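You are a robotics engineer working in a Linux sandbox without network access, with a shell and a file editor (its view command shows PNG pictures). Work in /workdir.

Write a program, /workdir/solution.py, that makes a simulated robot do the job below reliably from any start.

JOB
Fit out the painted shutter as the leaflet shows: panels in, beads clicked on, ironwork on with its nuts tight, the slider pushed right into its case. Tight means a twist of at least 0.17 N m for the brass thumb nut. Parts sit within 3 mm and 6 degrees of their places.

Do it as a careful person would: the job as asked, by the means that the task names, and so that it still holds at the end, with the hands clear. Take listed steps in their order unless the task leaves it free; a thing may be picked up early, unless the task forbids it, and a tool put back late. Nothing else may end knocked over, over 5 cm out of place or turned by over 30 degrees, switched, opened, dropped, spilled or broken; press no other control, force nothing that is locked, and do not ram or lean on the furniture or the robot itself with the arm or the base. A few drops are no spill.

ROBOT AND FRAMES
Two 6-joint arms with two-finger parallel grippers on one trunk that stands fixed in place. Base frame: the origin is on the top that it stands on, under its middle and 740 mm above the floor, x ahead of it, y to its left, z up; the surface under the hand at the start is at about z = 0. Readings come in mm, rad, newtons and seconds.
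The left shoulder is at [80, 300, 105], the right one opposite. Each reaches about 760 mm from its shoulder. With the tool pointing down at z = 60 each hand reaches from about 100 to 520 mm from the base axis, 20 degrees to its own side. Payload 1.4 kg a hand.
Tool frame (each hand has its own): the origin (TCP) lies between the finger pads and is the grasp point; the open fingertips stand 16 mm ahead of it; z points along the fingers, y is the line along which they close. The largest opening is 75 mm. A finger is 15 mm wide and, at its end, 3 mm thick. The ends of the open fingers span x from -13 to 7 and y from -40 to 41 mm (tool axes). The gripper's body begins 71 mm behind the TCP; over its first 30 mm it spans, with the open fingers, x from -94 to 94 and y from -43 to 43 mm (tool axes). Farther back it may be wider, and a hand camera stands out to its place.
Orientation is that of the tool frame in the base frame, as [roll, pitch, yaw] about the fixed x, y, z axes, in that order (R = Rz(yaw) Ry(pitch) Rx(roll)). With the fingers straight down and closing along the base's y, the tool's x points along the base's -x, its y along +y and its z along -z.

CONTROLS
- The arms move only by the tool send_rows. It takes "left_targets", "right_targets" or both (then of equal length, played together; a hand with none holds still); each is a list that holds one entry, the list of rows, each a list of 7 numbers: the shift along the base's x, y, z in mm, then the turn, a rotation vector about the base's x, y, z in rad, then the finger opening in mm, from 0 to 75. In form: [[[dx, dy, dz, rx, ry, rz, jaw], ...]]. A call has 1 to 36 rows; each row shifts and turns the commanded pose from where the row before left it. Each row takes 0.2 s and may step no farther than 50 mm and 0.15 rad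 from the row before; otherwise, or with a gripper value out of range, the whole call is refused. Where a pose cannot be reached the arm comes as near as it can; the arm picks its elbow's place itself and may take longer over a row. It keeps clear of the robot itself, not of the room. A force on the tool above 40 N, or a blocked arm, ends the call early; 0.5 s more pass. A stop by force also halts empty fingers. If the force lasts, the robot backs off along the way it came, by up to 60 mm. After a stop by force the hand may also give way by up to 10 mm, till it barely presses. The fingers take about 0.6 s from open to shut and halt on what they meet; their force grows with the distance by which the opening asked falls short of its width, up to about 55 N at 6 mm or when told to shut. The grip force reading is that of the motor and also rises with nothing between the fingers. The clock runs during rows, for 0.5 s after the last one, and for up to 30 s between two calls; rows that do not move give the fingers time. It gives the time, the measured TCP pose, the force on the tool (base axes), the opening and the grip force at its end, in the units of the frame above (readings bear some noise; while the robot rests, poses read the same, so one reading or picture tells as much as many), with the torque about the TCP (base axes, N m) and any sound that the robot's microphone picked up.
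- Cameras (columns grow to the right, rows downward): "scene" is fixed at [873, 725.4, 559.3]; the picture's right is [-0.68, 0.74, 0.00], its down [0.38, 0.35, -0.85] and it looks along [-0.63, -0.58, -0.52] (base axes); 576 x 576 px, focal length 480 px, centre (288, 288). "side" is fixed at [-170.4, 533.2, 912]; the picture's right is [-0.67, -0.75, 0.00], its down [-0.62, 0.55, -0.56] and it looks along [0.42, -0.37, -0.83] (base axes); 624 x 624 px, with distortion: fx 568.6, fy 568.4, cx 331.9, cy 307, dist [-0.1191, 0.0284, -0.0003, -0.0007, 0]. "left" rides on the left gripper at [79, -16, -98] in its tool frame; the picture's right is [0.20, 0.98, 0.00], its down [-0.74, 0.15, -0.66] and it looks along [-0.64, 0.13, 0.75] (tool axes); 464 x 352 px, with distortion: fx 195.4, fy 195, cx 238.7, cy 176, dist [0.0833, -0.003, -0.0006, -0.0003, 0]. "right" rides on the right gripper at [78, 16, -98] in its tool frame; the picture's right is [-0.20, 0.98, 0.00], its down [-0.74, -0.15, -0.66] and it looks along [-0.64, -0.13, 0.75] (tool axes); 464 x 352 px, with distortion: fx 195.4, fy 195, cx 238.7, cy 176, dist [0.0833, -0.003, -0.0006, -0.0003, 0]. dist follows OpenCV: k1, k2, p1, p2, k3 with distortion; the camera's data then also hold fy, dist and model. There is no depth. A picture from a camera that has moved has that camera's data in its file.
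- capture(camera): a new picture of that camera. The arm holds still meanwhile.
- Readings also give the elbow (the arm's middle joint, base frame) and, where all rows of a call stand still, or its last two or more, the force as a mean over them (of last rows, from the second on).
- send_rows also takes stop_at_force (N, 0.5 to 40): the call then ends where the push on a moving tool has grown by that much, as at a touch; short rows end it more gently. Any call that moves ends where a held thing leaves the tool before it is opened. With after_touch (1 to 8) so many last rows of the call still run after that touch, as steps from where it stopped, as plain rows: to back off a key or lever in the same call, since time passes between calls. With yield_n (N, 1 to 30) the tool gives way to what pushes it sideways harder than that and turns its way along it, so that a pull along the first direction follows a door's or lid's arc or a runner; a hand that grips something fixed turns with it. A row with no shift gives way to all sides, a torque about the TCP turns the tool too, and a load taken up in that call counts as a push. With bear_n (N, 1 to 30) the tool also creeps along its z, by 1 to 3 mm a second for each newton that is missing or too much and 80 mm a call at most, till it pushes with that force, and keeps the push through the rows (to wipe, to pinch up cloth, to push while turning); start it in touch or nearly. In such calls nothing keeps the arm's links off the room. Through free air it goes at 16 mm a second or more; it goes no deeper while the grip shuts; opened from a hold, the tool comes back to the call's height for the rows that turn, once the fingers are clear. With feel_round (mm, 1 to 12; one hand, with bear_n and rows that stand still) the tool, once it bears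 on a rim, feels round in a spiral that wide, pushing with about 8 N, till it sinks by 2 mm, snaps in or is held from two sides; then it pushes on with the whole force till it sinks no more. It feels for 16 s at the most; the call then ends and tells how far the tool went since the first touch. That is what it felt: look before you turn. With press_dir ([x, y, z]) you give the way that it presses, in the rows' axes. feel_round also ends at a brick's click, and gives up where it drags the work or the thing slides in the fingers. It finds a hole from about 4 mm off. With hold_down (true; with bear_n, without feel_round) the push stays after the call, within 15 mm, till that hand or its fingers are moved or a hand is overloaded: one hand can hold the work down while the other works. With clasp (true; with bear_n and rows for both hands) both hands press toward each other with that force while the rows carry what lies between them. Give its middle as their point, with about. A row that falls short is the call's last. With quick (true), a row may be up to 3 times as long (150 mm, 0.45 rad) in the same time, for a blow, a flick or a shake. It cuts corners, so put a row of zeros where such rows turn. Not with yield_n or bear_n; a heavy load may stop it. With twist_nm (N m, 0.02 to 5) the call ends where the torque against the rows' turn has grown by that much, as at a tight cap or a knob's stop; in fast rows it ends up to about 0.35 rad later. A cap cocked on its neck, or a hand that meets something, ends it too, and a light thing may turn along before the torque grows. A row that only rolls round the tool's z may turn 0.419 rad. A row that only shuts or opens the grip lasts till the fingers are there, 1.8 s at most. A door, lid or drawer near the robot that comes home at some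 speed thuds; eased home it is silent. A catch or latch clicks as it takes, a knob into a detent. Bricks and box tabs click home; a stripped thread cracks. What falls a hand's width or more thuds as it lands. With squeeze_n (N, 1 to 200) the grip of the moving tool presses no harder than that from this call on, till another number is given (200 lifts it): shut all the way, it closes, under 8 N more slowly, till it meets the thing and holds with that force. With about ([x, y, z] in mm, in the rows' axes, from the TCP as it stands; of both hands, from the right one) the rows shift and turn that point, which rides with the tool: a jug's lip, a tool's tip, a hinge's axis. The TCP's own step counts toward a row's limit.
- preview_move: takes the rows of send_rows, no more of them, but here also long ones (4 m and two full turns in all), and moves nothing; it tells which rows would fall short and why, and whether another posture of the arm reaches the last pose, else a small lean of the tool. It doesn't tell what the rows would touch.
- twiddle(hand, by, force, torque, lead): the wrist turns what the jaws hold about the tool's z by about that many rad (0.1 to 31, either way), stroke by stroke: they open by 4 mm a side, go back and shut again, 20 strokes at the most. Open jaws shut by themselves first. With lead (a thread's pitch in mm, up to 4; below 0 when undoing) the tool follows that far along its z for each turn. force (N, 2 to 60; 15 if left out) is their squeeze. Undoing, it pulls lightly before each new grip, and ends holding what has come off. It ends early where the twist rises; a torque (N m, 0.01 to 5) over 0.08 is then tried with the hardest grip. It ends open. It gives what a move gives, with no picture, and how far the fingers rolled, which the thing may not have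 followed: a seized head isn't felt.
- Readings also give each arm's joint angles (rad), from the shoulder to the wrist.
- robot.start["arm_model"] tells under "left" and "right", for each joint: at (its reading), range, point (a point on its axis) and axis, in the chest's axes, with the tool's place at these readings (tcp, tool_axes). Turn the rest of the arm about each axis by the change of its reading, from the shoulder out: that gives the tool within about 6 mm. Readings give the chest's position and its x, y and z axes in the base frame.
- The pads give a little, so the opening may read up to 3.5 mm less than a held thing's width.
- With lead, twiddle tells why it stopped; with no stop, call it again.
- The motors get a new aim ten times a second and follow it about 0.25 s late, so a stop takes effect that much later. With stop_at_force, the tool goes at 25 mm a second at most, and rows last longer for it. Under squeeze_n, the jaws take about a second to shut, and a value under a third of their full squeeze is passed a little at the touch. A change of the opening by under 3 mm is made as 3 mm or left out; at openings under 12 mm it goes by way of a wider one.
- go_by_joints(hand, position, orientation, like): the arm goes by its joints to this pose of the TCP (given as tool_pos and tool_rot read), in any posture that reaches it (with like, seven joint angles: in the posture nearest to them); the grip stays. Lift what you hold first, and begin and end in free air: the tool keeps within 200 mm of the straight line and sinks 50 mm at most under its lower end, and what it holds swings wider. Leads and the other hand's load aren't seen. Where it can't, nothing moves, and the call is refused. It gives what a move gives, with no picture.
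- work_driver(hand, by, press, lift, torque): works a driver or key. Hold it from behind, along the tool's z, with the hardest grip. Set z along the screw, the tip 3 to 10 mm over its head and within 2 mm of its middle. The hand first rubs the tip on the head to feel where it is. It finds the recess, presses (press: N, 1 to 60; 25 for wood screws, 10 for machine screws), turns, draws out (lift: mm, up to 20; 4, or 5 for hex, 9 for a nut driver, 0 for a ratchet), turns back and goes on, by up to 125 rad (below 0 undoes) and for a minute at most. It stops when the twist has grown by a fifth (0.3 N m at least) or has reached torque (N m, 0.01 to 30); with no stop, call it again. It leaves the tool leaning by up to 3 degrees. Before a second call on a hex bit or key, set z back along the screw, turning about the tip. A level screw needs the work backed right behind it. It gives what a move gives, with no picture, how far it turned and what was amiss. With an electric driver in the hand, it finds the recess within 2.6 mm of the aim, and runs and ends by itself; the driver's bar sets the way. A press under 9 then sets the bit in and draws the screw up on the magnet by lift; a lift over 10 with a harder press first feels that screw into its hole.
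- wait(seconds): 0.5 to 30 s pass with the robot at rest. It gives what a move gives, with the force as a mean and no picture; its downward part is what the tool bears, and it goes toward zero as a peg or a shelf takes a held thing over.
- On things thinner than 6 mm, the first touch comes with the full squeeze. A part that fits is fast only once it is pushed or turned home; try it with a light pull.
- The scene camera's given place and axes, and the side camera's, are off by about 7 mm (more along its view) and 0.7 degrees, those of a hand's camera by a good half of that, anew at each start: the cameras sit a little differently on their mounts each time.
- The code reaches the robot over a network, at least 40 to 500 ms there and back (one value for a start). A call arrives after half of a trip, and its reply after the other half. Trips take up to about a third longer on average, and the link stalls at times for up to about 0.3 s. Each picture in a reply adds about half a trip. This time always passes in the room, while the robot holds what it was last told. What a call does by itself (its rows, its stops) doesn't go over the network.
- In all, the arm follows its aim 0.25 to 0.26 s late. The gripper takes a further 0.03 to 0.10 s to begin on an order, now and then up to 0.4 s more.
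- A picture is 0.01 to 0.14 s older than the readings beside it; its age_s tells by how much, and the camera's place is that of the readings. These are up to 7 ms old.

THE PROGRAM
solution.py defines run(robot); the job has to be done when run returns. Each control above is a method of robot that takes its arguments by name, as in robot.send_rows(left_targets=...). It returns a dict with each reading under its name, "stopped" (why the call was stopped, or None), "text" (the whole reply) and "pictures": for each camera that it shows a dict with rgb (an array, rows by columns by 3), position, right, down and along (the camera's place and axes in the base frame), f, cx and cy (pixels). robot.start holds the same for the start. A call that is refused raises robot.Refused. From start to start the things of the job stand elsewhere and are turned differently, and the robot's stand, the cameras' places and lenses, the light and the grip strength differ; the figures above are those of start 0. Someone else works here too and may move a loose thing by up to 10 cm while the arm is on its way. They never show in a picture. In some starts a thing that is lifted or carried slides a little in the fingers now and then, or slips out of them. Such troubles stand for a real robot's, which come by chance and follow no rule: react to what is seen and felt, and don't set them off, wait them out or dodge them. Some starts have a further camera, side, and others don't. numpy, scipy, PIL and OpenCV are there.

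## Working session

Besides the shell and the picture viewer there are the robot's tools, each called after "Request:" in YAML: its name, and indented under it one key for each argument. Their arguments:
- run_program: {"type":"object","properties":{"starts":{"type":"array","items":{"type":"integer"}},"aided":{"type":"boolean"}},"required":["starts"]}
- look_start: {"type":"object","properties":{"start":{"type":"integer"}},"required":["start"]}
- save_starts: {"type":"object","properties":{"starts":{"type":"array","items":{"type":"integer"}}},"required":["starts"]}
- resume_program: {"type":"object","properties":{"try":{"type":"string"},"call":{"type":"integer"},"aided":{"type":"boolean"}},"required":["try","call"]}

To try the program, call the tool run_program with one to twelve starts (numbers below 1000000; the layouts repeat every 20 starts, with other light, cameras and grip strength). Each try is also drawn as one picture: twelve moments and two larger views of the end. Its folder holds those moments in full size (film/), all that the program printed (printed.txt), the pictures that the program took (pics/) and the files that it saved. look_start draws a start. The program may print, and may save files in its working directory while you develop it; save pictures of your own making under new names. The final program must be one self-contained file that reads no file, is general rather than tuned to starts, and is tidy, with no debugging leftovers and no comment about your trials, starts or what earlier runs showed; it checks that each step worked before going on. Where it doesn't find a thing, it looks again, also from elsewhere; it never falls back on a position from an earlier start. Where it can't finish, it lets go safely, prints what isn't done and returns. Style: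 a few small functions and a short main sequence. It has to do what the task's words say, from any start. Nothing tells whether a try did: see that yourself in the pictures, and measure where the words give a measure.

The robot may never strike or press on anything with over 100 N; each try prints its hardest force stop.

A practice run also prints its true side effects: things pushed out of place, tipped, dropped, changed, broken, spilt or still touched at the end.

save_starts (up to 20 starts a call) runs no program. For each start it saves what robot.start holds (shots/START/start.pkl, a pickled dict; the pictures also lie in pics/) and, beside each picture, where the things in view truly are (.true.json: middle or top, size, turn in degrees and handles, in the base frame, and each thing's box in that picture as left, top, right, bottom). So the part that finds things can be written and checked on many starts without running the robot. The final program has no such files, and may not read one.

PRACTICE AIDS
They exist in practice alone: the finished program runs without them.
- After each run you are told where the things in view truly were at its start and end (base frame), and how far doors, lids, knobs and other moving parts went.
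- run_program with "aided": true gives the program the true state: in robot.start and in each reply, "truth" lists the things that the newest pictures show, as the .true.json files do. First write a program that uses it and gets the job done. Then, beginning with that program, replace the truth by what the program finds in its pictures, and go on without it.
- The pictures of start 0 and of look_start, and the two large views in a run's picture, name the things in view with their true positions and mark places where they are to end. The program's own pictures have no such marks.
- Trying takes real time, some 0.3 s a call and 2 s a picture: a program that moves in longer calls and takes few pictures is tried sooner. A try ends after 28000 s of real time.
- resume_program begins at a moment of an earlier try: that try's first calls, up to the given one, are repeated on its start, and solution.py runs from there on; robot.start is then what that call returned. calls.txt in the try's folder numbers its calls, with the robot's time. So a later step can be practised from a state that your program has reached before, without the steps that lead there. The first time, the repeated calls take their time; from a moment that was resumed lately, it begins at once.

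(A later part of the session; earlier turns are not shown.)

```bash
cd /workdir && cat src/e_job.py | sed -n 1,420p
```

```text
# ---------------------------------------------------------------- the job

# What the left hand looks at to see its side of the bench; mirrored for the right.
SIGHTS = [(120, 440), (150, 220), (40, 60), (-90, 0), (-150, 200), (-20, 320), (-130, 460)]
LEVELS = (BOARD, TOP + 8)    # about where loose parts lie: beside the shutter or on it
# Where a part that has caught is tried next: mm along the tool's x and y, and degrees about its z.
PECKS = [(0, 0, 0), (0, 0, 0), (1.7, 0, 0), (-1.7, 0, 0), (0, 1.3, .4), (0, -1.3, -.4)]
# Degrees by which a part that is held by a round piece may turn about the tool's x and z.
WOBBLE = {"handle": (3, .3), "slider": (.7, 2.5)}
TIGHT = .23      # N m, with a margin for the wrist's friction


def track(view, arm, parts):
    """Finds the held part in the hand: near where it was taken, unless it has clearly slid."""
    tool, (roll, yaw) = view.pose @ inv(arm.mount), WOBBLE.get(arm.held.kind, (.7, .7))

    def fitted(slides, doubt, reaches):
        guesses = [Part(arm.held.kind, tool @ shift(x, 0, z) @ turn(1, a) @ arm.taken) for x, z, a in slides]
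        return [fit_part([view], guess, parts, doubt, reaches, tool @ shift(0, 0, 9)) for guess in guesses]

    def merit(part):
        moved = to_vector(inv(tool) @ part.pose @ inv(arm.taken))
        return part.score - .03 * norm(moved[:3]) - .5 * norm(moved[3:])

    fits = fitted([(0, 0, 0), (2.2, 0, 0), (-2.2, 0, 0), (0, 2.2, 0), (0, -2.2, 0)],
                  spread((1.2, .3, .6), (roll, 1.5, yaw)), (5, 3, 2, 2))
    if max(fits, key=merit).score < .5:
        fits += fitted([(0, 0, 0), (0, 6, 0), (8, 0, 0), (-8, 0, 0), (0, 2, .2), (0, 2, -.2)],
                       spread((4, .3, 3), (roll, 6, yaw)), (10, 7, 5, 3, 2, 2))
    best = max(fits, key=merit)
    arm.held.pose, arm.held.score = inv(tool) @ best.pose, best.score
    say("    track %.2f %.2f" % (fits[0].score, best.score), mm(arm.held.pose @ inv(arm.taken)))
    if best.score > max(fits[0].score + .15, .4):
        say("  SLID", mm(arm.held.pose @ inv(arm.taken)), "%.2f %.2f" % (fits[0].score, best.score))
        arm.taken = arm.held.pose


def twist(arm):
    return arm.read("moment")[2]


def twist_withstood(arm):
    """Grips the nut and twists it harder and harder; tells whether the wrist's torque shows that it is tight."""
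    arm.play([], 0, rest=1, squeeze_n=200)
    origin, torques = arm.reading(), []
    while len(torques) < 16 and arm.read("gripper_width") > 18:
        arm.play([origin @ inv(arm.grasp.pose) @ turn(2, -.03) @ arm.grasp.pose], rest=1, origin=origin)
        torques.append(twist(arm))
        say("%.2f" % torques[-1], end=" ")
        if len(torques) > 2 and np.mean(torques[-2:]) > TIGHT + .04:
            return True
        if len(torques) == 4 and np.mean(torques[1:]) < .09:
            break
    return len(torques) == 16 and np.mean(torques[-4:]) > TIGHT


class Job:
    def __init__(self, robot):
        self.robot, self.parts, self.sounds = robot, [], set()
        self.arms = [Arm(robot, name, self.sounds) for name in ("left", "right")]
        self.arms[1].other, self.arms[0].other = self.arms
        self.working = self.arms[1]

    def loose(self, kind):
        return [p for p in self.parts if p.kind == kind and not p.fitted]

    def fitted(self):
        return [p for p in self.parts if p.fitted]

    def others(self, part):
        return [p for p in self.parts if p is not part]

    def unlisted(self, part):
        return not any(p.kind == part.kind and p.overlaps(part) for p in self.parts) and not self.robots_foot(part)

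    def robots_foot(self, part):
        """Whether what seems to be ironwork is one of the robot's dark feet."""
        skin = carry(self.working.foot @ inv(self.working.stand) @ part.pose, part.shape.skin)
        return part.shape.materials[0] == BLACK and np.median(TRUNK.distance(skin * (1, 1, 0))) < 8

    # ------------------------------------------------------------ getting about

    def swing(self, arm, goal, jaw=None):
        """Goes to a pose by the lowest route that keeps clear of things."""
        ends, opening = (arm.reading(), arm.aim(goal)), max(arm.read("gripper_width"), jaw or 0)

        def gap(reading):
            return clearance(arm, arm.true(reading), opening, self.parts, arm.held)

        enough, ways = min(14, gap(ends[0]) - 1, gap(ends[1]) - 1), []
        for route in routes(arm, *ends):
            ways.append((min(gap(between(A, B, t)) for A, B in zip([ends[0]] + route, route) for t in (.5, 1)), route))
            if ways[-1][0] >= enough:
                break
        stopped = arm.play(max(ways, key=lambda way: way[0])[1], jaw)
        if stopped:
            raise Trouble(stopped)
        arm.settle(goal, 4, 2)

    def park(self, arm):
        self.swing(arm, arm.stand @ spot(0, 0, 0, 35 * arm.side) @ shift(210, 0, 150) @ turn(1, -.1) @ DOWN)
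        arm.parked = True

    def travel(self, arm, goal, jaw=None):
        if not arm.other.parked:
            self.park(arm.other)
        self.working = arm
        self.swing(arm, arm.leaned(goal), jaw)

    def rise(self, arm, height):
        arm.settle(arm.leaned(shift(0, 0, height) @ arm.tool()), 4, 3)

    # ------------------------------------------------------------ looking

    def look(self, arm):
        """Takes a picture, and refines the arm's model and the held part's pose by it."""
        view = arm.capture()
        arm.mask_hand(view)
        arm.learn(view, self.parts + ([Part(arm.held.kind, arm.tool() @ arm.held.pose)] if arm.held else []))
        if arm.held:
            track(view, arm, self.parts)
            note_held(view, arm, self.parts)
        return view

    def stations(self, arm, roll=0):
        """Tool poses from which this hand sees its side of the bench."""
        for x, y in SIGHTS:
            x, y, _ = carry(inv(arm.stand), (x, y * arm.side, 0))
            radius = np.clip(np.hypot(x, y) - 70, 165, 430)
            tilt = np.clip((np.hypot(x, y) - radius - 25) / 250, -.2, .35)
            yield arm.stand @ turn(2, np.arctan2(y, x)) @ spot(radius, 0, 175, roll) @ turn(1, -tilt) @ DOWN

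    def look_around(self, point):
        """Views of a spot from three sides, by the nearer hand."""
        arm = min(self.arms, key=lambda a: abs(norm(a.stand[:2, 3] - point[:2]) - 250))
        radial, views = np.degrees(np.arctan2(*(point - arm.stand[:3, 3])[1::-1])), []
        for roll in (70, 0, -70):
            poses = [spot(*point[:2], height, radial + share * roll) @ shift(out, 0, 0) @ turn(1, -tilt) @ DOWN
                     for share in (1, .5) for height in (105, 140)
                     for out, tilt in ((-45, .25), (-10, 0), (40, -.2), (-120, .45), (-200, .6))]
            poses = sorted((p for p in poses if arm.slack(arm.angles(p)) > .05), key=lambda p: stretch(arm.angles(p)) > .2)
            pose = next((p for p in poses if clearance(arm, p, 75, self.parts) > 20), None)
            if pose is not None:
                self.travel(arm, pose, 75)
                views.append(self.look(arm))
        return views or [self.look(arm)]

    def scan(self, view, kinds, level=BOARD):
        """Takes the loose parts in view into the list; of those that overlap or are too many, the better seen stay."""
        kept = self.fitted()
        middle = np.r_[view.pose[:2, 3] + 180 * view.pose[:2, 2], level]
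        found = [p for kind in kinds for p in detect(view, kind, middle, 270, kept)
                 if p.whole and p.score > .5 and not self.robots_foot(p)]
        for part in found:
            part.sure = part.score > .62 and part.pose[2, 2] > .998
            if "bead" in part.kind:
                part.pose = nearest_alike(part.kind, part.pose, spot(0, 0, 0, heading(part.pose)))
        for part in sorted(found + [p for p in self.parts if not p.fitted], key=lambda p: -p.score - p.shape.radius / 400):
            if sum(p.kind == part.kind for p in kept) < len(STEPS[part.kind]) and not any(part.overlaps(p) for p in kept):
                kept.append(part)
        self.parts = kept

    def locate(self, kind, guess):
        """Studies from several sides how a part that is not on the list lies, at or near a guessed pose."""
        fallen = Part(kind, resting(SHAPES[kind], guess, self.parts)[0])
        views, leads = self.look_around(fallen.middle()), []
        seen = [(p, view) for view in views for level in LEVELS
                for p in detect(view, kind, (*fallen.middle()[:2], level), 170, self.fitted())]
        for part, view in sorted(seen, key=lambda pair: -pair[0].score):
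            if self.unlisted(part) and all(norm(part.middle() - p.middle()) > 4 for p, _ in leads):
                leads.append((part, view))
        found = [examine([view] + [v for v in views if v is not view], kind, part.pose, self.parts)
                 for part, view in leads[:3] + [(fallen, views[0])]]
        part = max(filter(self.unlisted, found), key=lambda p: p.score, default=fallen)
        if part.score < .66:    # it may lean on something
            found = [refit(views, kind, part.pose @ rolled(kind, roll), self.parts) for roll in range(30, 360, 30)]
            found += tumbled(views, kind, fallen.middle(), self.parts)
            part = max([part, *filter(self.unlisted, found)], key=lambda p: p.score - .04 * (p is not part))
        say("  locate", "%.2f" % part.score, self.robot.n, kind, len(views), " ".join("%.2f" % p.score for p in found), mm(part.pose))
        note_part(views, part)
        if part.score > .36:
            part.pose = nearest_alike(kind, part.pose, guess) if "bead" in kind else part.pose
            part.sure = part.studied = True
            self.parts.append(part)

    def search(self, kind):
        """Looks over the whole bench, in more and more ways, till a loose part of this kind is found."""
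        for roll, arm in itertools.product((65, -65, 0), sorted(self.arms, key=lambda a: a is not self.working)):
            for pose in self.stations(arm, roll):
                self.travel(arm, pose, 75)
                view = self.look(arm)
                for level in LEVELS:
                    self.scan(view, [kind], level)
                if self.loose(kind):
                    say("  search", self.robot.n, kind, roll, "%.2f" % self.loose(kind)[0].score, mm(self.loose(kind)[0].pose))
                    return

    def survey(self):
        """Finds the shutter, calibrates each arm on it and lists the loose parts."""
        pictures = self.robot.start["pictures"]
        overviews = [View(pictures[camera]) for camera in ("scene", "side") if camera in pictures]
        shutter = shutter_match(overviews, (350, 0), 600, range(-12, 13, 3))
        for arm in self.arms:
            arm.stand = inv(shutter) @ arm.foot
        for arm in self.arms:
            for roll in (0, 20, -20):
                views = []
                for pose in list(self.stations(arm, roll)):
                    self.travel(arm, pose, 75)
                    views.append(arm.capture())
                if arm.calibrate(views, (2, 3, 1, 4, 5, 0, 6)):
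                    break
            else:
                raise Trouble(f"the {arm.name} camera cannot make out the shutter")
            for view in views:
                self.scan(view, STEPS)

    # ------------------------------------------------------------ handling

    def confirm(self, arm, part, grip, thorough):
        """Looks at a loose part from near, and makes sure that it still lies about as expected."""
        view, others, doubtful = self.look(arm), self.others(part), thorough and not part.studied
        seen, rivals = refit([view], part.kind, part.pose, others), []
        if doubtful or thorough and seen.score < .4:
            rivals = [examine([view], part.kind, seen.pose, others)]
            rivals += detect(view, part.kind, part.pose[:3, 3], 140, self.fitted())
        for rival in rivals:
            rival.pose = nearest_alike(part.kind, rival.pose, part.pose)
            off = to_vector(inv(part.pose) @ rival.pose)
            if rival.score > max(.55, seen.score + .2) and norm(off[:3]) < 23 and norm(off[3:]) < .2:
                seen = rival
        other_way = max([p.score for p in rivals if doubtful and p.overlaps(seen) and apart(p.pose, seen.pose) > 8],
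                        default=0)
        say("  confirm %d %.2f" % (self.robot.n, seen.score), mm(inv(part.pose) @ seen.pose), "%.2f" % other_way)
        note_part([view], seen)
        if seen.score < max(other_way, .4 if doubtful else .28) or apart(seen.pose, part.pose) > (25 if thorough else 12):
            arm.give_up(part.pose @ grip.pose, "it lies otherwise than it seemed")
        part.pose = seen.pose

    def pick(self, arm, part, grip):
        """Looks at a part twice on the way down and grips it, anew if the hand is drawn aside by that."""
        self.travel(arm, shift(0, 0, 45) @ part.pose @ grip.pose @ shift(0, 0, -10), 75)
        part.sure = False
        self.confirm(arm, part, grip, True)
        part.studied = False
        arm.move(arm.leaned(shift(0, 0, 12) @ part.pose @ grip.pose @ shift(0, 0, -10)), jaw=grip.opening, rest=1,
                 stop_at_force=20)
        self.confirm(arm, part, grip, False)
        goal = part.pose @ grip.pose
        arm.settle(goal @ shift(0, 0, -17), 1.2, 3, stop_at_force=20)
        for last in (False, True):
            arm.settle(goal, 1.2, 5, stop_at_force=20)
            before = arm.tool()
            say("  at grip", mm(inv(goal) @ before), end="")
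            if apart(before, goal) > 6:
                arm.give_up(goal, "the hand does not get to it")
            held = abs(arm.grip(0) - grip.width + .5) < 3.2
            say(" width", arm.read("gripper_width"), mm(inv(goal) @ arm.tool()))
            if held and (last or norm((inv(before) @ arm.tool())[[0, 2], 3]) < 1.1):
                break
            arm.grip(grip.opening)
            if not held:
                arm.give_up(goal, "the grip failed")
        self.parts.remove(part)
        part.pose = arm.taken = from_vector(to_vector(inv(arm.tool()) @ goal) * (1, 0, 1, 0, 1, 0)) @ inv(grip.pose)
        arm.held, arm.grasp = part, grip

    def dislodge(self, arm, bead, grip):
        """Shoves a bead off what it lies against, where that cramps the grip. Tells whether it did."""
        cramp = room_cost(arm, bead.pose @ grip.pose, grip.opening, self.others(bead))
        if cramp <= CRAMPED or abs(bead.pose[2, 0]) > .08:
            return False
        cost, way = shove(self.arms, bead, self.others(bead))
        say("  shove?", self.robot.n, "%.1f %.1f" % (cost, cramp))
        if cost >= cramp:
            return False
        arm, tools, opening = way
        self.travel(arm, shift(0, 0, 45) @ tools[0], 75)
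        self.look(arm)
        arm.grip(opening)
        arm.shunned.append(tools[0])
        bead.sure = False
        arm.settle(shift(0, 0, 16) @ tools[0], 1.2, 3, stop_at_force=15)
        arm.settle(tools[0], 1.2, 3, stop_at_force=15)
        say("  SHOVE", self.robot.n, arm.name, mm(tools[0]), mm(inv(tools[0]) @ arm.tool()), brief(arm))
        if apart(arm.tool(), tools[0]) < 6:
            arm.play([arm.aim(tool) for tool in tools[1:]], stop_at_force=10)
        say("  shoved", self.robot.n, mm(inv(tools[-1]) @ arm.tool()), brief(arm))
        self.rise(arm, 40)
        arm.grip(75)
        return True

    def release(self, arm):
        """Opens the fingers and draws them clear."""
        part, arm.held = arm.held, None
        part.pose = arm.tool() @ part.pose
        self.parts.append(part)
        sideways = arm.tool()[2, 2] > -.4
        arm.grip(arm.grasp.opening + 12 * sideways)
        arm.settle(arm.leaned(arm.tool() @ shift(0, 0, -45 if sideways else -20)), 4, 2)
        self.rise(arm, 30)
        arm.grip(75)
        return part

    def set_down(self, arm, pose, within=9):
        """Lifts the held part, carries it to a free spot and lets it go there."""
        self.rise(arm, 30)
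        self.travel(arm, shift(0, 0, 25) @ pose @ inv(arm.held.pose))
        self.look(arm)
        goal = pose @ inv(arm.held.pose)
        arm.settle(shift(0, 0, 7) @ goal, 2, 3)
        arm.move(shift(0, 0, -3) @ goal, stop_at_force=10)
        say("  set down", self.robot.n, mm(inv(pose) @ arm.tool() @ arm.held.pose), brief(arm))
        if apart(arm.tool(), goal) > within:
            arm.give_up(goal, "it cannot be set down there")
        part = self.release(arm)
        part.sure = pose[2, 2] > .999 and part.score > .4
        floor = carry(pose, part.shape.corners)[:, 2].min() - part.shape.corners[:, 2].min()
        lying = laid(part.kind, stance(part.kind, pose))
        part.pose = spot(*part.middle()[:2], floor, heading(part.pose)) @ shift(*-part.shape.middle[:2], 0) @ lying

    def insert(self, arm, place, peck):
        """Lines the held part up with its place and pushes it in, feeling for the way where it catches."""
        kind = arm.held.kind
        out, first, last = ENTRIES[kind]

        def tool_at(distance):
            return shift(*distance * out) @ place @ inv(arm.held.pose) @ spot(*peck[:2], 0, peck[2])

        def left():
            say("  in?", self.robot.n, mm(inv(place) @ arm.tool() @ arm.held.pose), brief(arm))
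            return way_to_go(kind, arm.tool() @ arm.held.pose, place) - last

        if not entered(kind, arm.tool() @ arm.held.pose, place):
            for distance, within in ((first + 12, 2), (first + 5, .8), (first + 2, .7)):
                self.look(arm)
                if arm.held.score < .25:
                    raise Trouble("it has turned in the fingers")
                arm.settle(arm.leaned(tool_at(distance)), within, 4)
            say("  hover", self.robot.n, mm(inv(place) @ arm.tool() @ arm.held.pose))
            self.sounds.clear()
            arm.move(tool_at(first - 2), stop_at_force=12)
        elif left() < 2.9:
            return True
        for feel in (0,) if kind == "handle" else (0, 3):
            if feel:
                arm.press(-out, 12, feel_round=feel)
                if abs(left()) < 3:
                    return True
            arm.move(tool_at(last - 3), stop_at_force=14)
            arm.press(-out, 10)
            if abs(left()) < 3:
                return True
        return False

    def drive_home(self, arm):
        """Clicks a bead on or pushes the slider to its stop, and then eases the push."""
        def clicked():
            return any("snap" in sound for sound in self.sounds)

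        kind = arm.held.kind
        for newtons in [18] if kind == "slider" else (18, 26, 30) if "bead" in kind else []:
            if kind == "slider" or not clicked():
                arm.press(-ENTRIES[kind][0], newtons)
                say("  pressed", newtons, (arm.tool() @ arm.held.pose)[:3, 3], brief(arm))
        arm.press(-ENTRIES[kind][0], 1)
        return "bead" not in kind or clicked()

    def tighten(self, arm):
        """Runs the nut down, stroke by stroke, till it withstands a measured twist."""
        run = [arm.aim(tool) for tool in arm.strokes[arm.grasp.tilt]]

        def nearest():
            return int(np.argmin([apart(arm.reading(), reading) for reading in run]))

        def astray():
            miss = to_vector(inv(run[nearest()]) @ arm.reading())
            return norm(miss[:3]) > 8 or norm(miss[3:5]) > .09

        nut, arm.held, tight = arm.held, None, False
        say("  stroke", len(run), nearest(), end=" ")
        for k in range(750 // len(run)):
            ahead = [arm.reading()] + run[nearest():-1:3] + run[-1:]
            stopped = arm.play(ahead, 0, squeeze_n=45, twist_nm=.2 if k else .5, quick=True)
            if arm.read("gripper_width") < 18 or astray():
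                say("ASTRAY", mm(inv(run[nearest()]) @ arm.reading()), brief(arm))
                break
            down, origin = stopped or twist(arm) > .15, arm.reading() if stopped else ahead[-1]
            if down:
                say("\n  stop", k, "%.2f" % twist(arm), mm(inv(run[nearest()]) @ arm.reading()), brief(arm)[:90], end=" ")
            if arm.play([origin] + run[nearest():0:-3] + run[:1], 36, origin=origin, quick=True) or astray():
                say("CAUGHT", mm(inv(run[nearest()]) @ arm.reading()), brief(arm))
                break
            say("[%.0f]" % norm((arm.reading() - run[0])[:3, 3]), end="")
            if down:
                arm.settle(arm.true(run[0]), 1, 3)
                tight = twist_withstood(arm)
            if tight:
                break
        say("strokes", k, tight, self.sounds)
        after_tight(self, arm)
        arm.play([], 36, rest=1, squeeze_n=200)
        arm.held = nut
        return tight

    def sits(self, part, place, views):
        part.pose = place
        fit_part(views, part, self.others(part), spread((1.2, 1.2, .4), (.4, .4, 1.2)))
        say("  result %d %.2f %.2f" % (self.robot.n, part.score, inside_score(views, part)), mm(inv(place) @ part.pose))
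        note_part(views, part)
        least = .3 if part.kind == "slider" else .35 + .13 / len(views)    # of the slider, only the knob shows
        return part.score * inside_score(views, part) > least and apart(part.pose, place) < 3

    def put(self, arm, place):
        """Puts the held part in its place, makes it fast there and checks how it sits."""
        kind = arm.held.kind
        out, first, _ = ENTRIES[kind]
        if not entered(kind, arm.tool() @ arm.held.pose, place):
            self.rise(arm, 30)
            self.travel(arm, shift(*(first + 20) * out + 20 * (UP - out * out[2])) @ place @ inv(arm.held.pose))
```

```bash
cd /workdir && sed -n 420,520p src/e_job.py; cat src/f_run.py; cat src/dev.py; cat exp/e12a.py; cat mk.sh
```

```text
            self.travel(arm, shift(*(first + 20) * out + 20 * (UP - out * out[2])) @ place @ inv(arm.held.pose))
        for peck in PECKS[:3] if "bead" in kind else PECKS:
            if self.insert(arm, place, peck) and self.drive_home(arm):
                fast = kind != "nut" or self.tighten(arm)
                part = self.release(arm)
                part.fitted = fast and (self.sits(part, place, [self.look(arm)])
                                        or self.sits(part, place, self.look_around(place[:3, 3])))
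                if not part.fitted:
                    raise Trouble("it does not sit fast in its place")
                return
            arm.settle(shift(*(first + 8) * out) @ place @ inv(arm.held.pose), 3, 2)
        goal = place @ inv(arm.held.pose)
        if "bead" in kind:    # then its groove is taken to face up
            arm.held.pose = arm.taken = arm.taken @ rolled(kind, 180)
        arm.give_up(goal, "it does not go in")

    def free_hand(self):
        """After a mishap: sets down what the hand still holds, or finds what it has lost."""
        arm = self.working
        if arm.held:
            kind, back = arm.held.kind, inv(arm.held.pose)
            roll = stance(kind, DOWN @ arm.held.pose)
            poses = [s @ laid(kind, roll) for s in free_spots(self.arms, kind, roll, self.parts)]
            spots = [(norm((p @ back - arm.tool())[:2, 3]) / 100 + float(reach_cost(arm, p @ back)), (p,)) for p in poses]
            _, choice = cheapest(spots, lambda pose: room_cost(arm, pose @ back, arm.grasp.opening, self.parts))
            if choice:
                self.set_down(arm, *choice, 30)
            else:
                arm.move(shift(0, 0, -150) @ arm.tool(), stop_at_force=10)
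                self.release(arm)
        else:
            self.rise(arm, 30)
        if arm.lost:
            self.locate(*arm.lost)
            arm.lost = None

    def next_part(self, kind, place):
        """The loose part of this kind that is nearest to a place, once it is known how it lies."""
        for _ in range(6):
            if not self.loose(kind):
                self.search(kind)
            part = min(self.loose(kind), key=lambda p: norm((p.pose - place)[:2, 3]), default=None)
            if part is None:
                break
            if part.sure:
                return part
            self.parts.remove(part)
            self.locate(kind, part.pose)

    def next_move(self, part, place):
        """Plans a part's next move; where that is the other arm's, once more after making room for it."""
        cost, move = plan(self.arms, part, place, self.parts)
        if move and not move[0].other.parked:
            self.park(move[0].other)
            cost, move = plan(self.arms, part, place, self.parts)
        if move is None:
            part.sure = False
            raise Trouble("it is out of reach")
        say(part.kind, self.robot.n, move[0].name, "tilt %d" % move[1].tilt, "cost %.1f" % cost, mm(part.pose), "->", mm(move[2]))
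        return move

    def fit(self, kind, place):
        """Brings a part of this kind to its place, by way of other spots where one grip won't do."""
        mishap = None
        self.sounds.clear()
        for _ in range(32):
            try:
                if mishap:
                    self.free_hand()
                mishap, part = None, self.next_part(kind, place)
                if part is None:
                    break
                arm, grip, pose = self.next_move(part, place)
                if "bead" in kind and not entered(kind, part.pose, place) and self.dislodge(arm, part, grip):
                    continue
                self.pick(arm, part, grip)
                if norm((pose - place)[:3, 3]) < 1:
                    return self.put(arm, pose)
                self.set_down(arm, pose)
            except Trouble as trouble:
                mishap = trouble
                say("  TROUBLE", self.robot.n, trouble, brief(self.working))
        raise Trouble(mishap or "it was not found")

    def withdraw(self):
        """Sets down whatever is still held and takes the hand out of the way."""
        for _ in range(3):
            try:
                self.working.lost = None
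                self.free_hand()
                return self.park(self.working)
            except Trouble as trouble:
                print(f"The {self.working.name} hand is not clear yet: {trouble}.")


def run(robot):
    job, steps = Job(robot), [(kind, place) for kind, places in STEPS.items() for place in places]
    try:
        job.survey()
        while steps:
            job.fit(*steps[0])
            steps.pop(0)
        print("The shutter is fitted out.")
    except Trouble as trouble:
        print(f"Stopped before a {steps[0][0]} was fitted: {trouble}.")
        print("Not done:", ", ".join(kind for kind, _ in steps))
    finally:
        job.withdraw()


# ======== DEV
import pickle, time, re, os, traceback
np.set_printoptions(precision=1,suppress=True,linewidth=200)
FILES={}
def out(name,mode='wb'):
    if name not in FILES: FILES[name]=open(name,mode)
    return FILES[name]
def keep(name,item): pickle.dump(item,out(name));out(name).flush()
def say(*a,end='\n'): print(*a,end=end,file=out('say.txt','w'),flush=True)
class Overtime(BaseException): pass
WALL=7000
def mm(T): return '('+' '.join('%.1f'%v for v in to_vector(T)*(1,1,1,57.3,57.3,57.3))+')'
def brief(arm):
    t=[l for l in arm.reply['text'].split('\n') if not re.match(r'(left|right)[_ ](tool|force|moment|grip|joint|elbow|mean)|chest|time_s|truth',l)]
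    t=re.sub(r'; the commanded pose[^/]*| \((left|right) hand\)|the (left|right) tool |stopped in ','',' / '.join(t)).replace('the force on the tool changed by as much as was asked','FORCE')
    return 'F%s w%.1f %s'%(np.array(arm.read('force')),arm.read('gripper_width'),t[:200])
def light(r): return {**r,'pictures':{c:None for c in r.get('pictures',{})}}
class Rec:
    def __init__(s,robot):
        s.r=robot; s.Refused=robot.Refused; s.start=robot.start; s.truth=robot.start.get('truth'); s.n=0; s.t0=time.time(); s.waited=s.sim=s.previews=0
        keep('log.stream',('start',{},light(robot.start)))
    def __getattr__(s,n):
        if n.startswith('__'): raise AttributeError(n)
        def f(**k):
            t=time.time()
            if t-s.t0>WALL: raise Overtime
            r=getattr(s.r,n)(**k)
            if n=='preview_move': s.previews+=1;return r
            r['wall']=time.time()-t; r['cpu']=time.process_time(); s.waited+=r['wall']; s.sim=r.get('time_s',s.sim)
            keep('log.stream',(n,k,light(r))); s.truth=r.get('truth',s.truth); s.n+=1
            return r
        return f
def snap(job):
    d=dict(parts=[(p.kind,p.pose,p.score,p.fitted) for p in job.parts],working=job.working and job.working.name,
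      arms=[{k:v for k,v in vars(a).items() if k not in('robot','held','grasp','sounds','previewed','other','strokes')} for a in job.arms])
    for a in d['arms']: a['reply']={k:v for k,v in a['reply'].items() if k!='pictures'}
    return pickle.loads(pickle.dumps(d))
def restore(job,d):
    job.parts=[]
    for k,pose,sc,f in d['parts']:
        p=Part(k,pose,sc);p.fitted=f;p.sure=True;job.parts.append(p)
    for a,v in zip(job.arms,d['arms']):
        vars(a).update(v)
        if a.name==d['working']:job.working=a
SNAPS={};LOOKS=[]
_learn=Arm.learn
def learn(arm,view,parts,**k):
    a=_learn(arm,view,parts,**k);view.look=dict(n=view.n,arm=arm.name,pose=view.pose.copy(),mount=arm.mount,gains=arm.gains,width=view.width,agreement=a,held=False,
        part=None,parts=[(q.kind,q.pose.copy(),q.fitted) for q in parts]);LOOKS.append(view.look)
    return a
Arm.learn=learn
def note_held(view,arm,parts):
    view.look.update(held=True,part=(arm.held.kind,arm.held.pose.copy(),arm.held.score),before=arm.taken.copy(),parts=[(q.kind,q.pose.copy(),q.fitted) for q in parts])
def note_part(views,p):
    for v in views:v.look.update(part=(p.kind,p.pose.copy(),p.score),parts=[q for q in v.look['parts'] if q[2] or q[0]!=p.kind or norm((q[1]-p.pose)[:3,3])>25])
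def after_tight(job,arm):pass
TABLE={0: [873.0, 725.0, 559.0], 1: [1027.0, 992.0, 647.0], 2: [854.0, 797.0, 456.0], 3: [-318.0, 815.0, 563.0], 4: [-587.0, 935.0, 531.0], 5: [3.0, 67.0, 1156.0], 6: [961.0, 1674.0, 510.0], 7: [210.0, 1009.0, 592.0], 8: [-634.0, 1102.0, 386.0], 9: [-28.0, 1021.0, 346.0], 10: [-471.0, 1146.0, 544.0], 11: [-560.0, 1190.0, 486.0], 12: [-376.0, 1110.0, 614.0], 13: [933.0, 1055.0, 650.0], 14: [-586.0, 1020.0, 522.0], 15: [-360.0, 915.0, 499.0], 16: [7.0, -493.0, 1036.0], 17: [-269.0, 966.0, 570.0], 18: [217.0, 1426.0, 553.0], 19: [17.0, -571.0, 898.0]}
def which(R): return min(TABLE,key=lambda s:norm(np.subtract(R.start["pictures"]["scene"]["position"],TABLE[s])))
_capture=Arm.capture
def capture(arm):
    v=_capture(arm);v.n=getattr(arm.robot,'n',0);return v
Arm.capture=capture
def run(robot):
    R=Rec(robot);t=time.process_time()
    try: main(R)
    except Overtime: say('OVERTIME');print('OVERTIME')
    except Exception: say(traceback.format_exc());print('CRASH')
    finally:
        import resource
        say('calls',R.n,'previews',R.previews,'cpu %.0f'%(time.process_time()-t),'waited %.0f'%R.waited,'wall %.0f'%(time.time()-R.t0),'sim',R.sim,'MB',resource.getrusage(0).ru_maxrss//1024)
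        pickle.dump(SNAPS,open('snaps.pkl','wb'));pickle.dump(LOOKS,open('looks.pkl','wb'))
_fit=Job.fit
def fit(job,kind,place):
    if not SNAPS: say('start',which(job.robot),'missing',[k for k in STEPS if sum(p.kind==k for p in job.parts)<len(STEPS[k])],' '.join('%s%.2f'%(p.kind[:2],p.score) for p in job.parts))
    SNAPS[job.robot.n]=snap(job)
    try: return _fit(job,kind,place)
    except Trouble as t: say('FAILED',kind,t);raise
Job.fit=fit
#!/bin/sh
cd /workdir; cat src/a_model.py src/b_vision.py src/c_arm.py $(ls src/d_*.py src/e_*.py 2>/dev/null) src/dev.py "$@" > solution.py && python -c "import solution"
```

```bash
cd /workdir && cat src/c_arm.py
```

```text
# ---------------------------------------------------------------- arms

DOWN = np.diag([-1., 1, -1, 1])                        # the tool with its fingers straight down
FLANGE = shift(-44, 0, -166.25) @ DOWN                 # the tool as seen from the wrist
LOW = np.array([-2.4, -1.5, -1.0, -3.05, -1.5, -2.04])
HIGH = np.array([2.4, 2.0, 1.45, -.06, 1.5, 2.04])
# The left hand's finger outlines as its camera sees them, each from its root outside over the tip to the inside.
FINGERS = np.array([[[5.3, -25.7, -59.5], [5.4, -25.6, -54.7], [5.3, -8.1, -12.7], [4.9, -3.5, 14.1],
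                     [4.6, -.8, 16.3], [-11.4, -.4, 9.3], [-50.5, -2.8, -35.5]],
                    [[3.3, 24.5, -65.6], [5.0, 22.6, -49.4], [5.3, 6.9, -12.4], [5.1, 2.0, 15.3],
                     [3.9, 0, 16.0], [-6.6, -1.5, 12.4], [-49.4, 1.7, -32.4]]])
# Errors of an arm: its foot, joint zeros, sag, the tool's seat, and what holds near the last look alone.
ERRORS = np.r_[spread((20, 20, 5), (1, 1, 3.5)), np.radians([2.5] * 4 + [5] + [.8] * 5), spread(1, .3), spread(.8, .2)]
LOCAL = slice(22, 28)
# Added doubts for a view that fits badly, each with its price: the model fails near there, or the board has been pushed.
MISTRUST = [(np.r_[np.zeros(22), spread(8, 2)], .08), (np.r_[spread((30, 30, 0), (0, 0, 4)), np.zeros(22)], .1)]


def forward(a):
    """The tool's pose, from the arm's foot, at joint angles a."""
    return (turn(2, a[0]) @ shift(20, 0, 105) @ turn(1, a[1]) @ shift(0, 0, 264) @ turn(1, a[2]) @ shift(245, 0, 60)
            @ turn(1, a[3]) @ shift(0, 0, -74) @ turn(0, a[4]) @ turn(2, a[5]) @ FLANGE)


def inverse(tool):
    """Joint angles for tool poses given from the arm's foot; out of reach the elbow is past its limit."""
    x, y, up, _ = np.moveaxis(tool @ inv(FLANGE), (-2, -1), (0, 1))
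    swing, forearm = np.arctan2(y[3], x[3]), np.hypot(245, 60)
    out, aside = np.cos(swing) * x + np.sin(swing) * y, np.cos(swing) * y - np.sin(swing) * x
    pitch = np.arctan2(out[2], up[2])
    r, z = out[3] - 20 + 74 * np.sin(pitch), up[3] - 105 + 74 * np.cos(pitch)
    bend = np.arccos(np.clip((r * r + z * z - 264 ** 2 - forearm ** 2) / (2 * 264 * forearm), -1, 1))
    shoulder = np.arctan2(r, z) - np.arctan2(forearm * np.sin(bend), 264 + forearm * np.cos(bend))
    elbow = bend - np.arctan2(245, 60)
    return np.stack([swing, shoulder, elbow, pitch - shoulder - elbow, -np.arcsin(np.clip(aside[2], -1, 1)),
                     np.arctan2(aside[0], aside[1])], -1)


TUCKED = inverse(shift(270, 0, 200) @ turn(1, -.26) @ DOWN)


def stretch(a):
    """From 0 to 1: how near the arm is to being straight, where its model no longer holds well."""
    return ramp(a[..., 2], -.55, -.95)


def joint_path(corners, step=.12):
    """Joint angles in even steps from the first corner through the others."""
    path = []
    for a, b in zip(corners, corners[1:]):
        count = int(max(np.abs(b - a).max() / step, norm(forward(a)[:3, 3] - forward(b)[:3, 3]) / (290 * step))) + 1
        path += [a + (b - a) * (k + 1) / count for k in range(count)]
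    return path


def routes(arm, start, goal):
    """Ways for the tool from one pose to another: straight, then level at several heights, then more and more drawn in."""
    a, b = inverse(start), inverse(goal)
    straight = [start, *map(forward, joint_path([a, b]))]
    for lift in (None, 0, 12, 25):
        heights = np.linspace(start[2, 3], goal[2, 3], len(straight))
        route = [shift(0, 0, (z if lift is None else heights.max() + lift) - T[2, 3]) @ T for z, T in zip(heights, straight)]
        if arm.slack(inverse(np.array(route))).min() > min(0, arm.slack(a) - .001):
            yield route[1:] if lift is None else route + [goal]
    for tuck in (0, .1, .2, .35, .6, 1):
        corners = [a, *(end + tuck * (TUCKED - end) * (0, 1, 1, 1, 1, 0) for end in (a, b)), b]
        yield list(map(forward, joint_path(corners)))


def between(A, B, t):
    T = shift(*(A[:3, 3] + t * (B[:3, 3] - A[:3, 3])))
    T[:3, :3] = A[:3, :3] @ from_vector(t * to_vector(inv(A) @ B))[:3, :3]
    return T


def rows_through(poses, jaw):
    return [[*map(float, B[:3, 3] - A[:3, 3]), *map(float, to_vector(B @ inv(A))[3:].round(9)), jaw]
            for A, B in zip(poses, poses[1:])]


class Arm:
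    """One arm with its hand camera. Its methods take and give true poses, in shutter axes."""

    def __init__(self, robot, name, sounds):
        self.robot, self.name, self.sounds, self.side = robot, name, sounds, 1 if name == "left" else -1
        self.foot = shift(60, 300 * self.side, 0)           # in the robot's axes
        self.stand = self.foot                              # in shutter axes, once the shutter is found
        self.errors, self.doubt = np.zeros(len(ERRORS)), np.diag(ERRORS ** 2)
        self.reply, self.jaw, self.parked, self.other = robot.start, 75., False, None
        self.held = self.grasp = self.taken = None          # the part in the hand, the grip and its first pose there
        self.lost = None                                    # the kind and the last pose of a part that slipped out
        self.shunned, self.previewed = [], {}               # tool poses that went wrong, and those asked about
        self.strokes = {}                                   # for each tilt, the tool poses that turn the next nut
        self.looked_from, self.gains = self.reading(), 1
        self.mount = self.given_mount = inv(self.foot @ self.reading()) @ View(robot.start["pictures"][name]).pose

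    def read(self, what):
        return self.reply[f"{self.name}_{what}"]

    def reading(self):
        T = shift(*self.read("tool_pos"))
        T[:3, :3] = Rotation.from_euler("xyz", self.read("tool_rot")).as_matrix()
        return inv(self.foot) @ T

    def true(self, reading, errors=None):
        """Where the tool is when it reads so."""
        e, a = self.errors if errors is None else errors, inverse(reading)
        upper, fore, hand = np.sin(a[1]), np.cos(a[1] + a[2]), np.sin(a[1:4].sum())
        sag = [0, e[11] * upper + e[12] * fore, e[13] * fore, e[14] * hand, e[15] * np.sin(a[4]), 0]
        bent = forward(a + np.r_[0, e[6:11]] + sag) @ inv(forward(a)) @ reading
        return self.stand @ from_vector(e[:6]) @ bent @ from_vector(e[16:22] + e[LOCAL])

    def tool(self):
        return self.true(self.reading())

    def aim(self, goal):
        """The reading at which the tool is at the goal."""
        reading = inv(self.stand @ from_vector(self.errors[:6])) @ goal
        for _ in range(3):
            reading = reading @ inv(self.true(reading)) @ goal
        return reading

    def call(self, control, **arguments):
        self.parked = False
        try:
            self.reply = getattr(self.robot, control)(**arguments)
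        except self.robot.Refused as refusal:
            raise Trouble(f"a move was refused: {refusal}")
        self.sounds.add(str(self.reply.get("heard", "")))
        if self.held and self.read("gripper_width") < self.grasp.width - 6:
            self.held, self.lost = None, (self.held.kind, self.tool() @ self.held.pose)
            raise Trouble("it slipped out of the fingers")
        return self.reply

    def play(self, readings, jaw=None, rest=0, origin=None, **options):
        """Moves on through these readings, from the present one unless told otherwise. Returns why it stopped early."""
        self.jaw = self.jaw if jaw is None else float(min(jaw, 75))
        poses = [self.reading() if origin is None else origin]
        for goal in readings:
            step, start = to_vector(inv(poses[-1]) @ goal), poses[-1]
            count = int(max(norm(step[:3]) / 40, norm(step[3:]) / (.4 if options.get("quick") else .14))) + 1
            poses += [between(start, goal, (k + 1) / count) for k in range(count)]
        rows = rows_through(poses + poses[-1:] * rest, self.jaw)
        for first in range(0, len(rows), 36):
            if self.call("send_rows", **{self.name + "_targets": [rows[first:first + 36]]}, **options)["stopped"]:
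                break
        return self.reply["stopped"]

    def angles(self, goals):
        """Roughly, the joint readings at which the tool is at the goals."""
        return inverse(inv(self.stand @ from_vector(self.errors[:6])) @ goals) - np.r_[0, self.errors[6:11]]

    def slack(self, angles):
        """How far, in rad, joint readings are from the nearest limit; these bind both the read and the true angles."""
        zeros = np.r_[0, self.errors[6:11]]
        return np.minimum(angles + zeros.clip(max=0) - LOW, HIGH - angles - zeros.clip(0)).min(-1)

    def reaches(self, goal):
        """Whether the arm gets to a goal without meeting the robot; asked near the feet, with the other arm parked."""
        out, key = (goal - self.stand)[:2, 3], tuple(np.rint(goal[:3] * (30, 30, 30, .3)).flat)
        if self.other.parked and min(norm(out), norm((goal - self.other.stand)[:2, 3])) < 215 and key not in self.previewed:
            end = inverse(self.aim(shift(*-4 * unit(out), 0) @ goal))
            path = joint_path([inverse(self.reading()), np.r_[end[0], TUCKED[1:5], end[5]], end], .35)
            rows = rows_through([self.reading(), *map(forward, path)], 75.)
            self.previewed[key] = "every row is in reach" in self.robot.preview_move(**{self.name + "_targets": [rows]})
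        return self.previewed.get(key, True)

    def give_up(self, goal, why):
        """Ends a step, and has the planner prefer another tool pose next time."""
        self.shunned.append(goal)
        raise Trouble(why)

    def leaned(self, goal):
        """The goal, leaned outward as little as brings it within reach."""
        x, y = goal[:2, 3] - self.stand[:2, 3]
        pivot = spot(*goal[:3, 3], np.degrees(np.arctan2(y, x)))
        choices = np.array([pivot @ turn(1, -lean) @ inv(pivot) @ goal for lean in np.arange(0, .9, .02)])
        return choices[self.slack(self.angles(choices)).clip(max=.03).argmax()]

    def move(self, goal, **options):
        return self.play([self.aim(goal)], **options)

    def grip(self, opening):
        self.play([], opening, rest=1)
        return self.read("gripper_width")

    def press(self, way, newtons, **options):
        """Bears on something in a direction."""
        way = unit((self.aim(shift(*10 * way) @ self.tool()) - self.reading())[:3, 3])
        self.play([], rest=6, bear_n=newtons, press_dir=way.tolist(), **options)

    def settle(self, goal, within=.7, tries=5, **options):
        """Creeps up to a goal in free air, against the joints' friction."""
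        for _ in range(tries):
            if apart(self.tool(), goal) < within or self.move(goal, rest=1, **options):
                break

    def fingers(self, width):
        return (FINGERS + np.array([[[0, -width / 2, 0]], [[0, width / 2, 0]]])) * (1, self.side, 1)

    def capture(self):
        """A picture that knows the arm's reading and the hand's opening."""
        view = View(self.robot.capture(camera=self.name)["pictures"][self.name])
        view.rgb *= self.gains
        view.reading, view.width = inv(self.foot) @ view.pose @ inv(self.given_mount), self.read("gripper_width")
        return view

    def mask_hand(self, view):
        hand = np.zeros(view.free.shape, np.uint8)
        for u in view.pixels(carry(inv(self.mount), self.fingers(view.width))):
            cv2.fillPoly(hand, [np.rint(np.vstack([u, (u[-1, 0], 400), (u[0, 0], 400)])).astype(np.int32)], 1)
        hand[int(u[-1, 1]) - 15:] = 1
        view.free &= cv2.dilate(hand, np.ones((7, 7))) == 0

    def calibrate_mount(self, views):
        """Finds the camera's true place on the hand from the open fingers' outlines."""
        ends = self.fingers(75)
        edge = np.repeat(range(6), (6, 25, 14, 1, 4, 25))
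        t = np.concatenate([(np.arange(n) + .5) / n for n in np.bincount(edge)])[:, None]
        points = (ends[:, edge] * (1 - t) + ends[:, edge + 1] * t).reshape(-1, 3)
        tangents = ((ends[:, edge + 1] - ends[:, edge]) * np.array([-1, 1])[:, None, None] * self.side).reshape(-1, 3)
        sides, prior = np.tile((ANY, BLACK), (len(points), 1)), np.diag(spread((3, 3, 6), .4) ** -2)

        def seen(d):
            back = inv(self.given_mount @ from_vector(d))
            return carry(back, points), *views[0].normals(carry(back, points), tangents @ back[:3, :3].T)

        def contrast(d):
            there, normal, _ = seen(d)
            pixels = views[0].pixels(there) + np.array([-3, 3])[:, None, None] * normal
            return sum(-np.diff(tint(view.colours(pixels))[..., 0], axis=0).clip(-.2, 0).mean() for view in views)

        d = max((np.r_[xyz, 0, 0, 0.] for xyz in box(range(-9, 10, 3), range(-9, 10, 3), range(-20, 21, 4))), key=contrast)
        for reach in (8, 6, 4, 3, 2, 2):
            there, normal, moves = seen(d)
            jacobian, H, g = -np.c_[moves, np.cross(there, moves)], prior.copy(), -prior @ d
            for view in views:
                offset, merit = find_edges(view, view.pixels(there), normal, sides, reach)
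                weight = 4 / len(views) * merit / (1 + (4 * offset / reach) ** 2)
                H += jacobian.T @ (jacobian * weight[:, None])
                g += jacobian.T @ (weight * offset)
            d = d + np.linalg.solve(H, g)
        self.mount = self.given_mount @ from_vector(d)

    def fade(self, view):
        """Forgets what was local to the last look, the more the farther this one is from it."""
        keep = .9 * np.exp(-norm(to_vector(inv(self.looked_from) @ view.reading) * (1, 1, 1, 200, 200, 200)) / 60)
        far, last = stretch(inverse(view.reading)), self.errors[LOCAL]
        fresh = np.diag(ERRORS[LOCAL] * (1 + 7 * far * bool(self.held))) ** 2 + np.outer(last, last)
        self.errors[LOCAL] *= keep
        self.doubt[LOCAL] *= keep
        self.doubt[:, LOCAL] *= keep
        self.doubt[LOCAL, LOCAL] += fresh * (1 - keep ** 2)
        self.looked_from = view.reading

    def absorb(self, view, parts, rough):
        """Fits a view and folds the camera pose that it shows into the arm's errors, as a Kalman filter.

        While the model is still rough, the fit starts from many poses. Returns how well the view fits.
        """
        expected = view.pose = self.true(view.reading) @ self.mount
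        jacobian = np.array([to_vector(inv(expected) @ self.true(view.reading, self.errors + d) @ self.mount)
                             for d in np.eye(len(ERRORS)) * 1e-5]).T / 1e-5
        before, fits = jacobian @ self.doubt @ jacobian.T, []
        rough = bool(rough or np.trace(before[:3, :3]) > 20)
        for view.pose in camera_guesses(view, before) if rough else [expected]:
            after, agreement = fit_camera(view, expected, before, parts, (14, 10, 7) * rough + (8, 5, 3, 2, 2))
            miss = to_vector(inv(expected) @ view.pose)
            fits.append((agreement - .06 * bool(fits) - miss @ inv(before) @ miss / 400, after, view.pose))
            if fits[-1][0] > .62:
                break
        agreement, after, view.pose = max(fits, key=lambda fit: fit[0])
        gain, errors = self.doubt @ jacobian.T @ inv(before), self.errors
        for _ in range(3):
            miss = to_vector(inv(self.true(view.reading) @ self.mount) @ view.pose)
            self.errors = errors + gain @ (miss + jacobian @ (self.errors - errors))
        self.doubt = self.doubt - gain @ (before - after) @ gain.T
        return agreement

    def learn(self, view, parts, rough=False):
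        """Refines the arm's model by a view; one that fits badly is tried again, trusting the model less."""
        self.fade(view)
        errors, doubt, outcomes = self.errors, self.doubt, []
        for mistrust, price in [(0 * ERRORS, 0)] + MISTRUST:
            self.errors, self.doubt = errors, doubt + np.diag(mistrust ** 2)
            outcomes.append((self.absorb(view, parts, rough) - price, self.errors, self.doubt, view.pose))
            if rough or outcomes[0][0] > .55:
                break
        agreement, self.errors, self.doubt, view.pose = max(outcomes, key=lambda outcome: outcome[0])
        if len(outcomes) > 1:
            say("  mistrust %.2f %.2f %.2f" % tuple(o[0] for o in outcomes), self.errors[LOCAL][:3])
        return agreement

    def calibrate(self, views, order):
        """Fits the arm's model afresh to views of the shutter, taken in this order. Tells whether they agree."""
        self.errors, self.doubt = np.zeros(len(ERRORS)), np.diag(ERRORS ** 2)
        self.calibrate_mount(views)
        for view in views:
            self.mask_hand(view)
        agreements = [self.learn(views[k], [], rough=True) for k in order]
        say(" ".join("%.2f" % a for a in agreements), self.errors[:3], np.degrees(self.errors[3:11]), 100 * white_balance(views))
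        if min(agreements[:2]) < .5:
            return False
        self.gains = white_balance(views)
        for view in views:
            view.rgb *= self.gains
        return True
```

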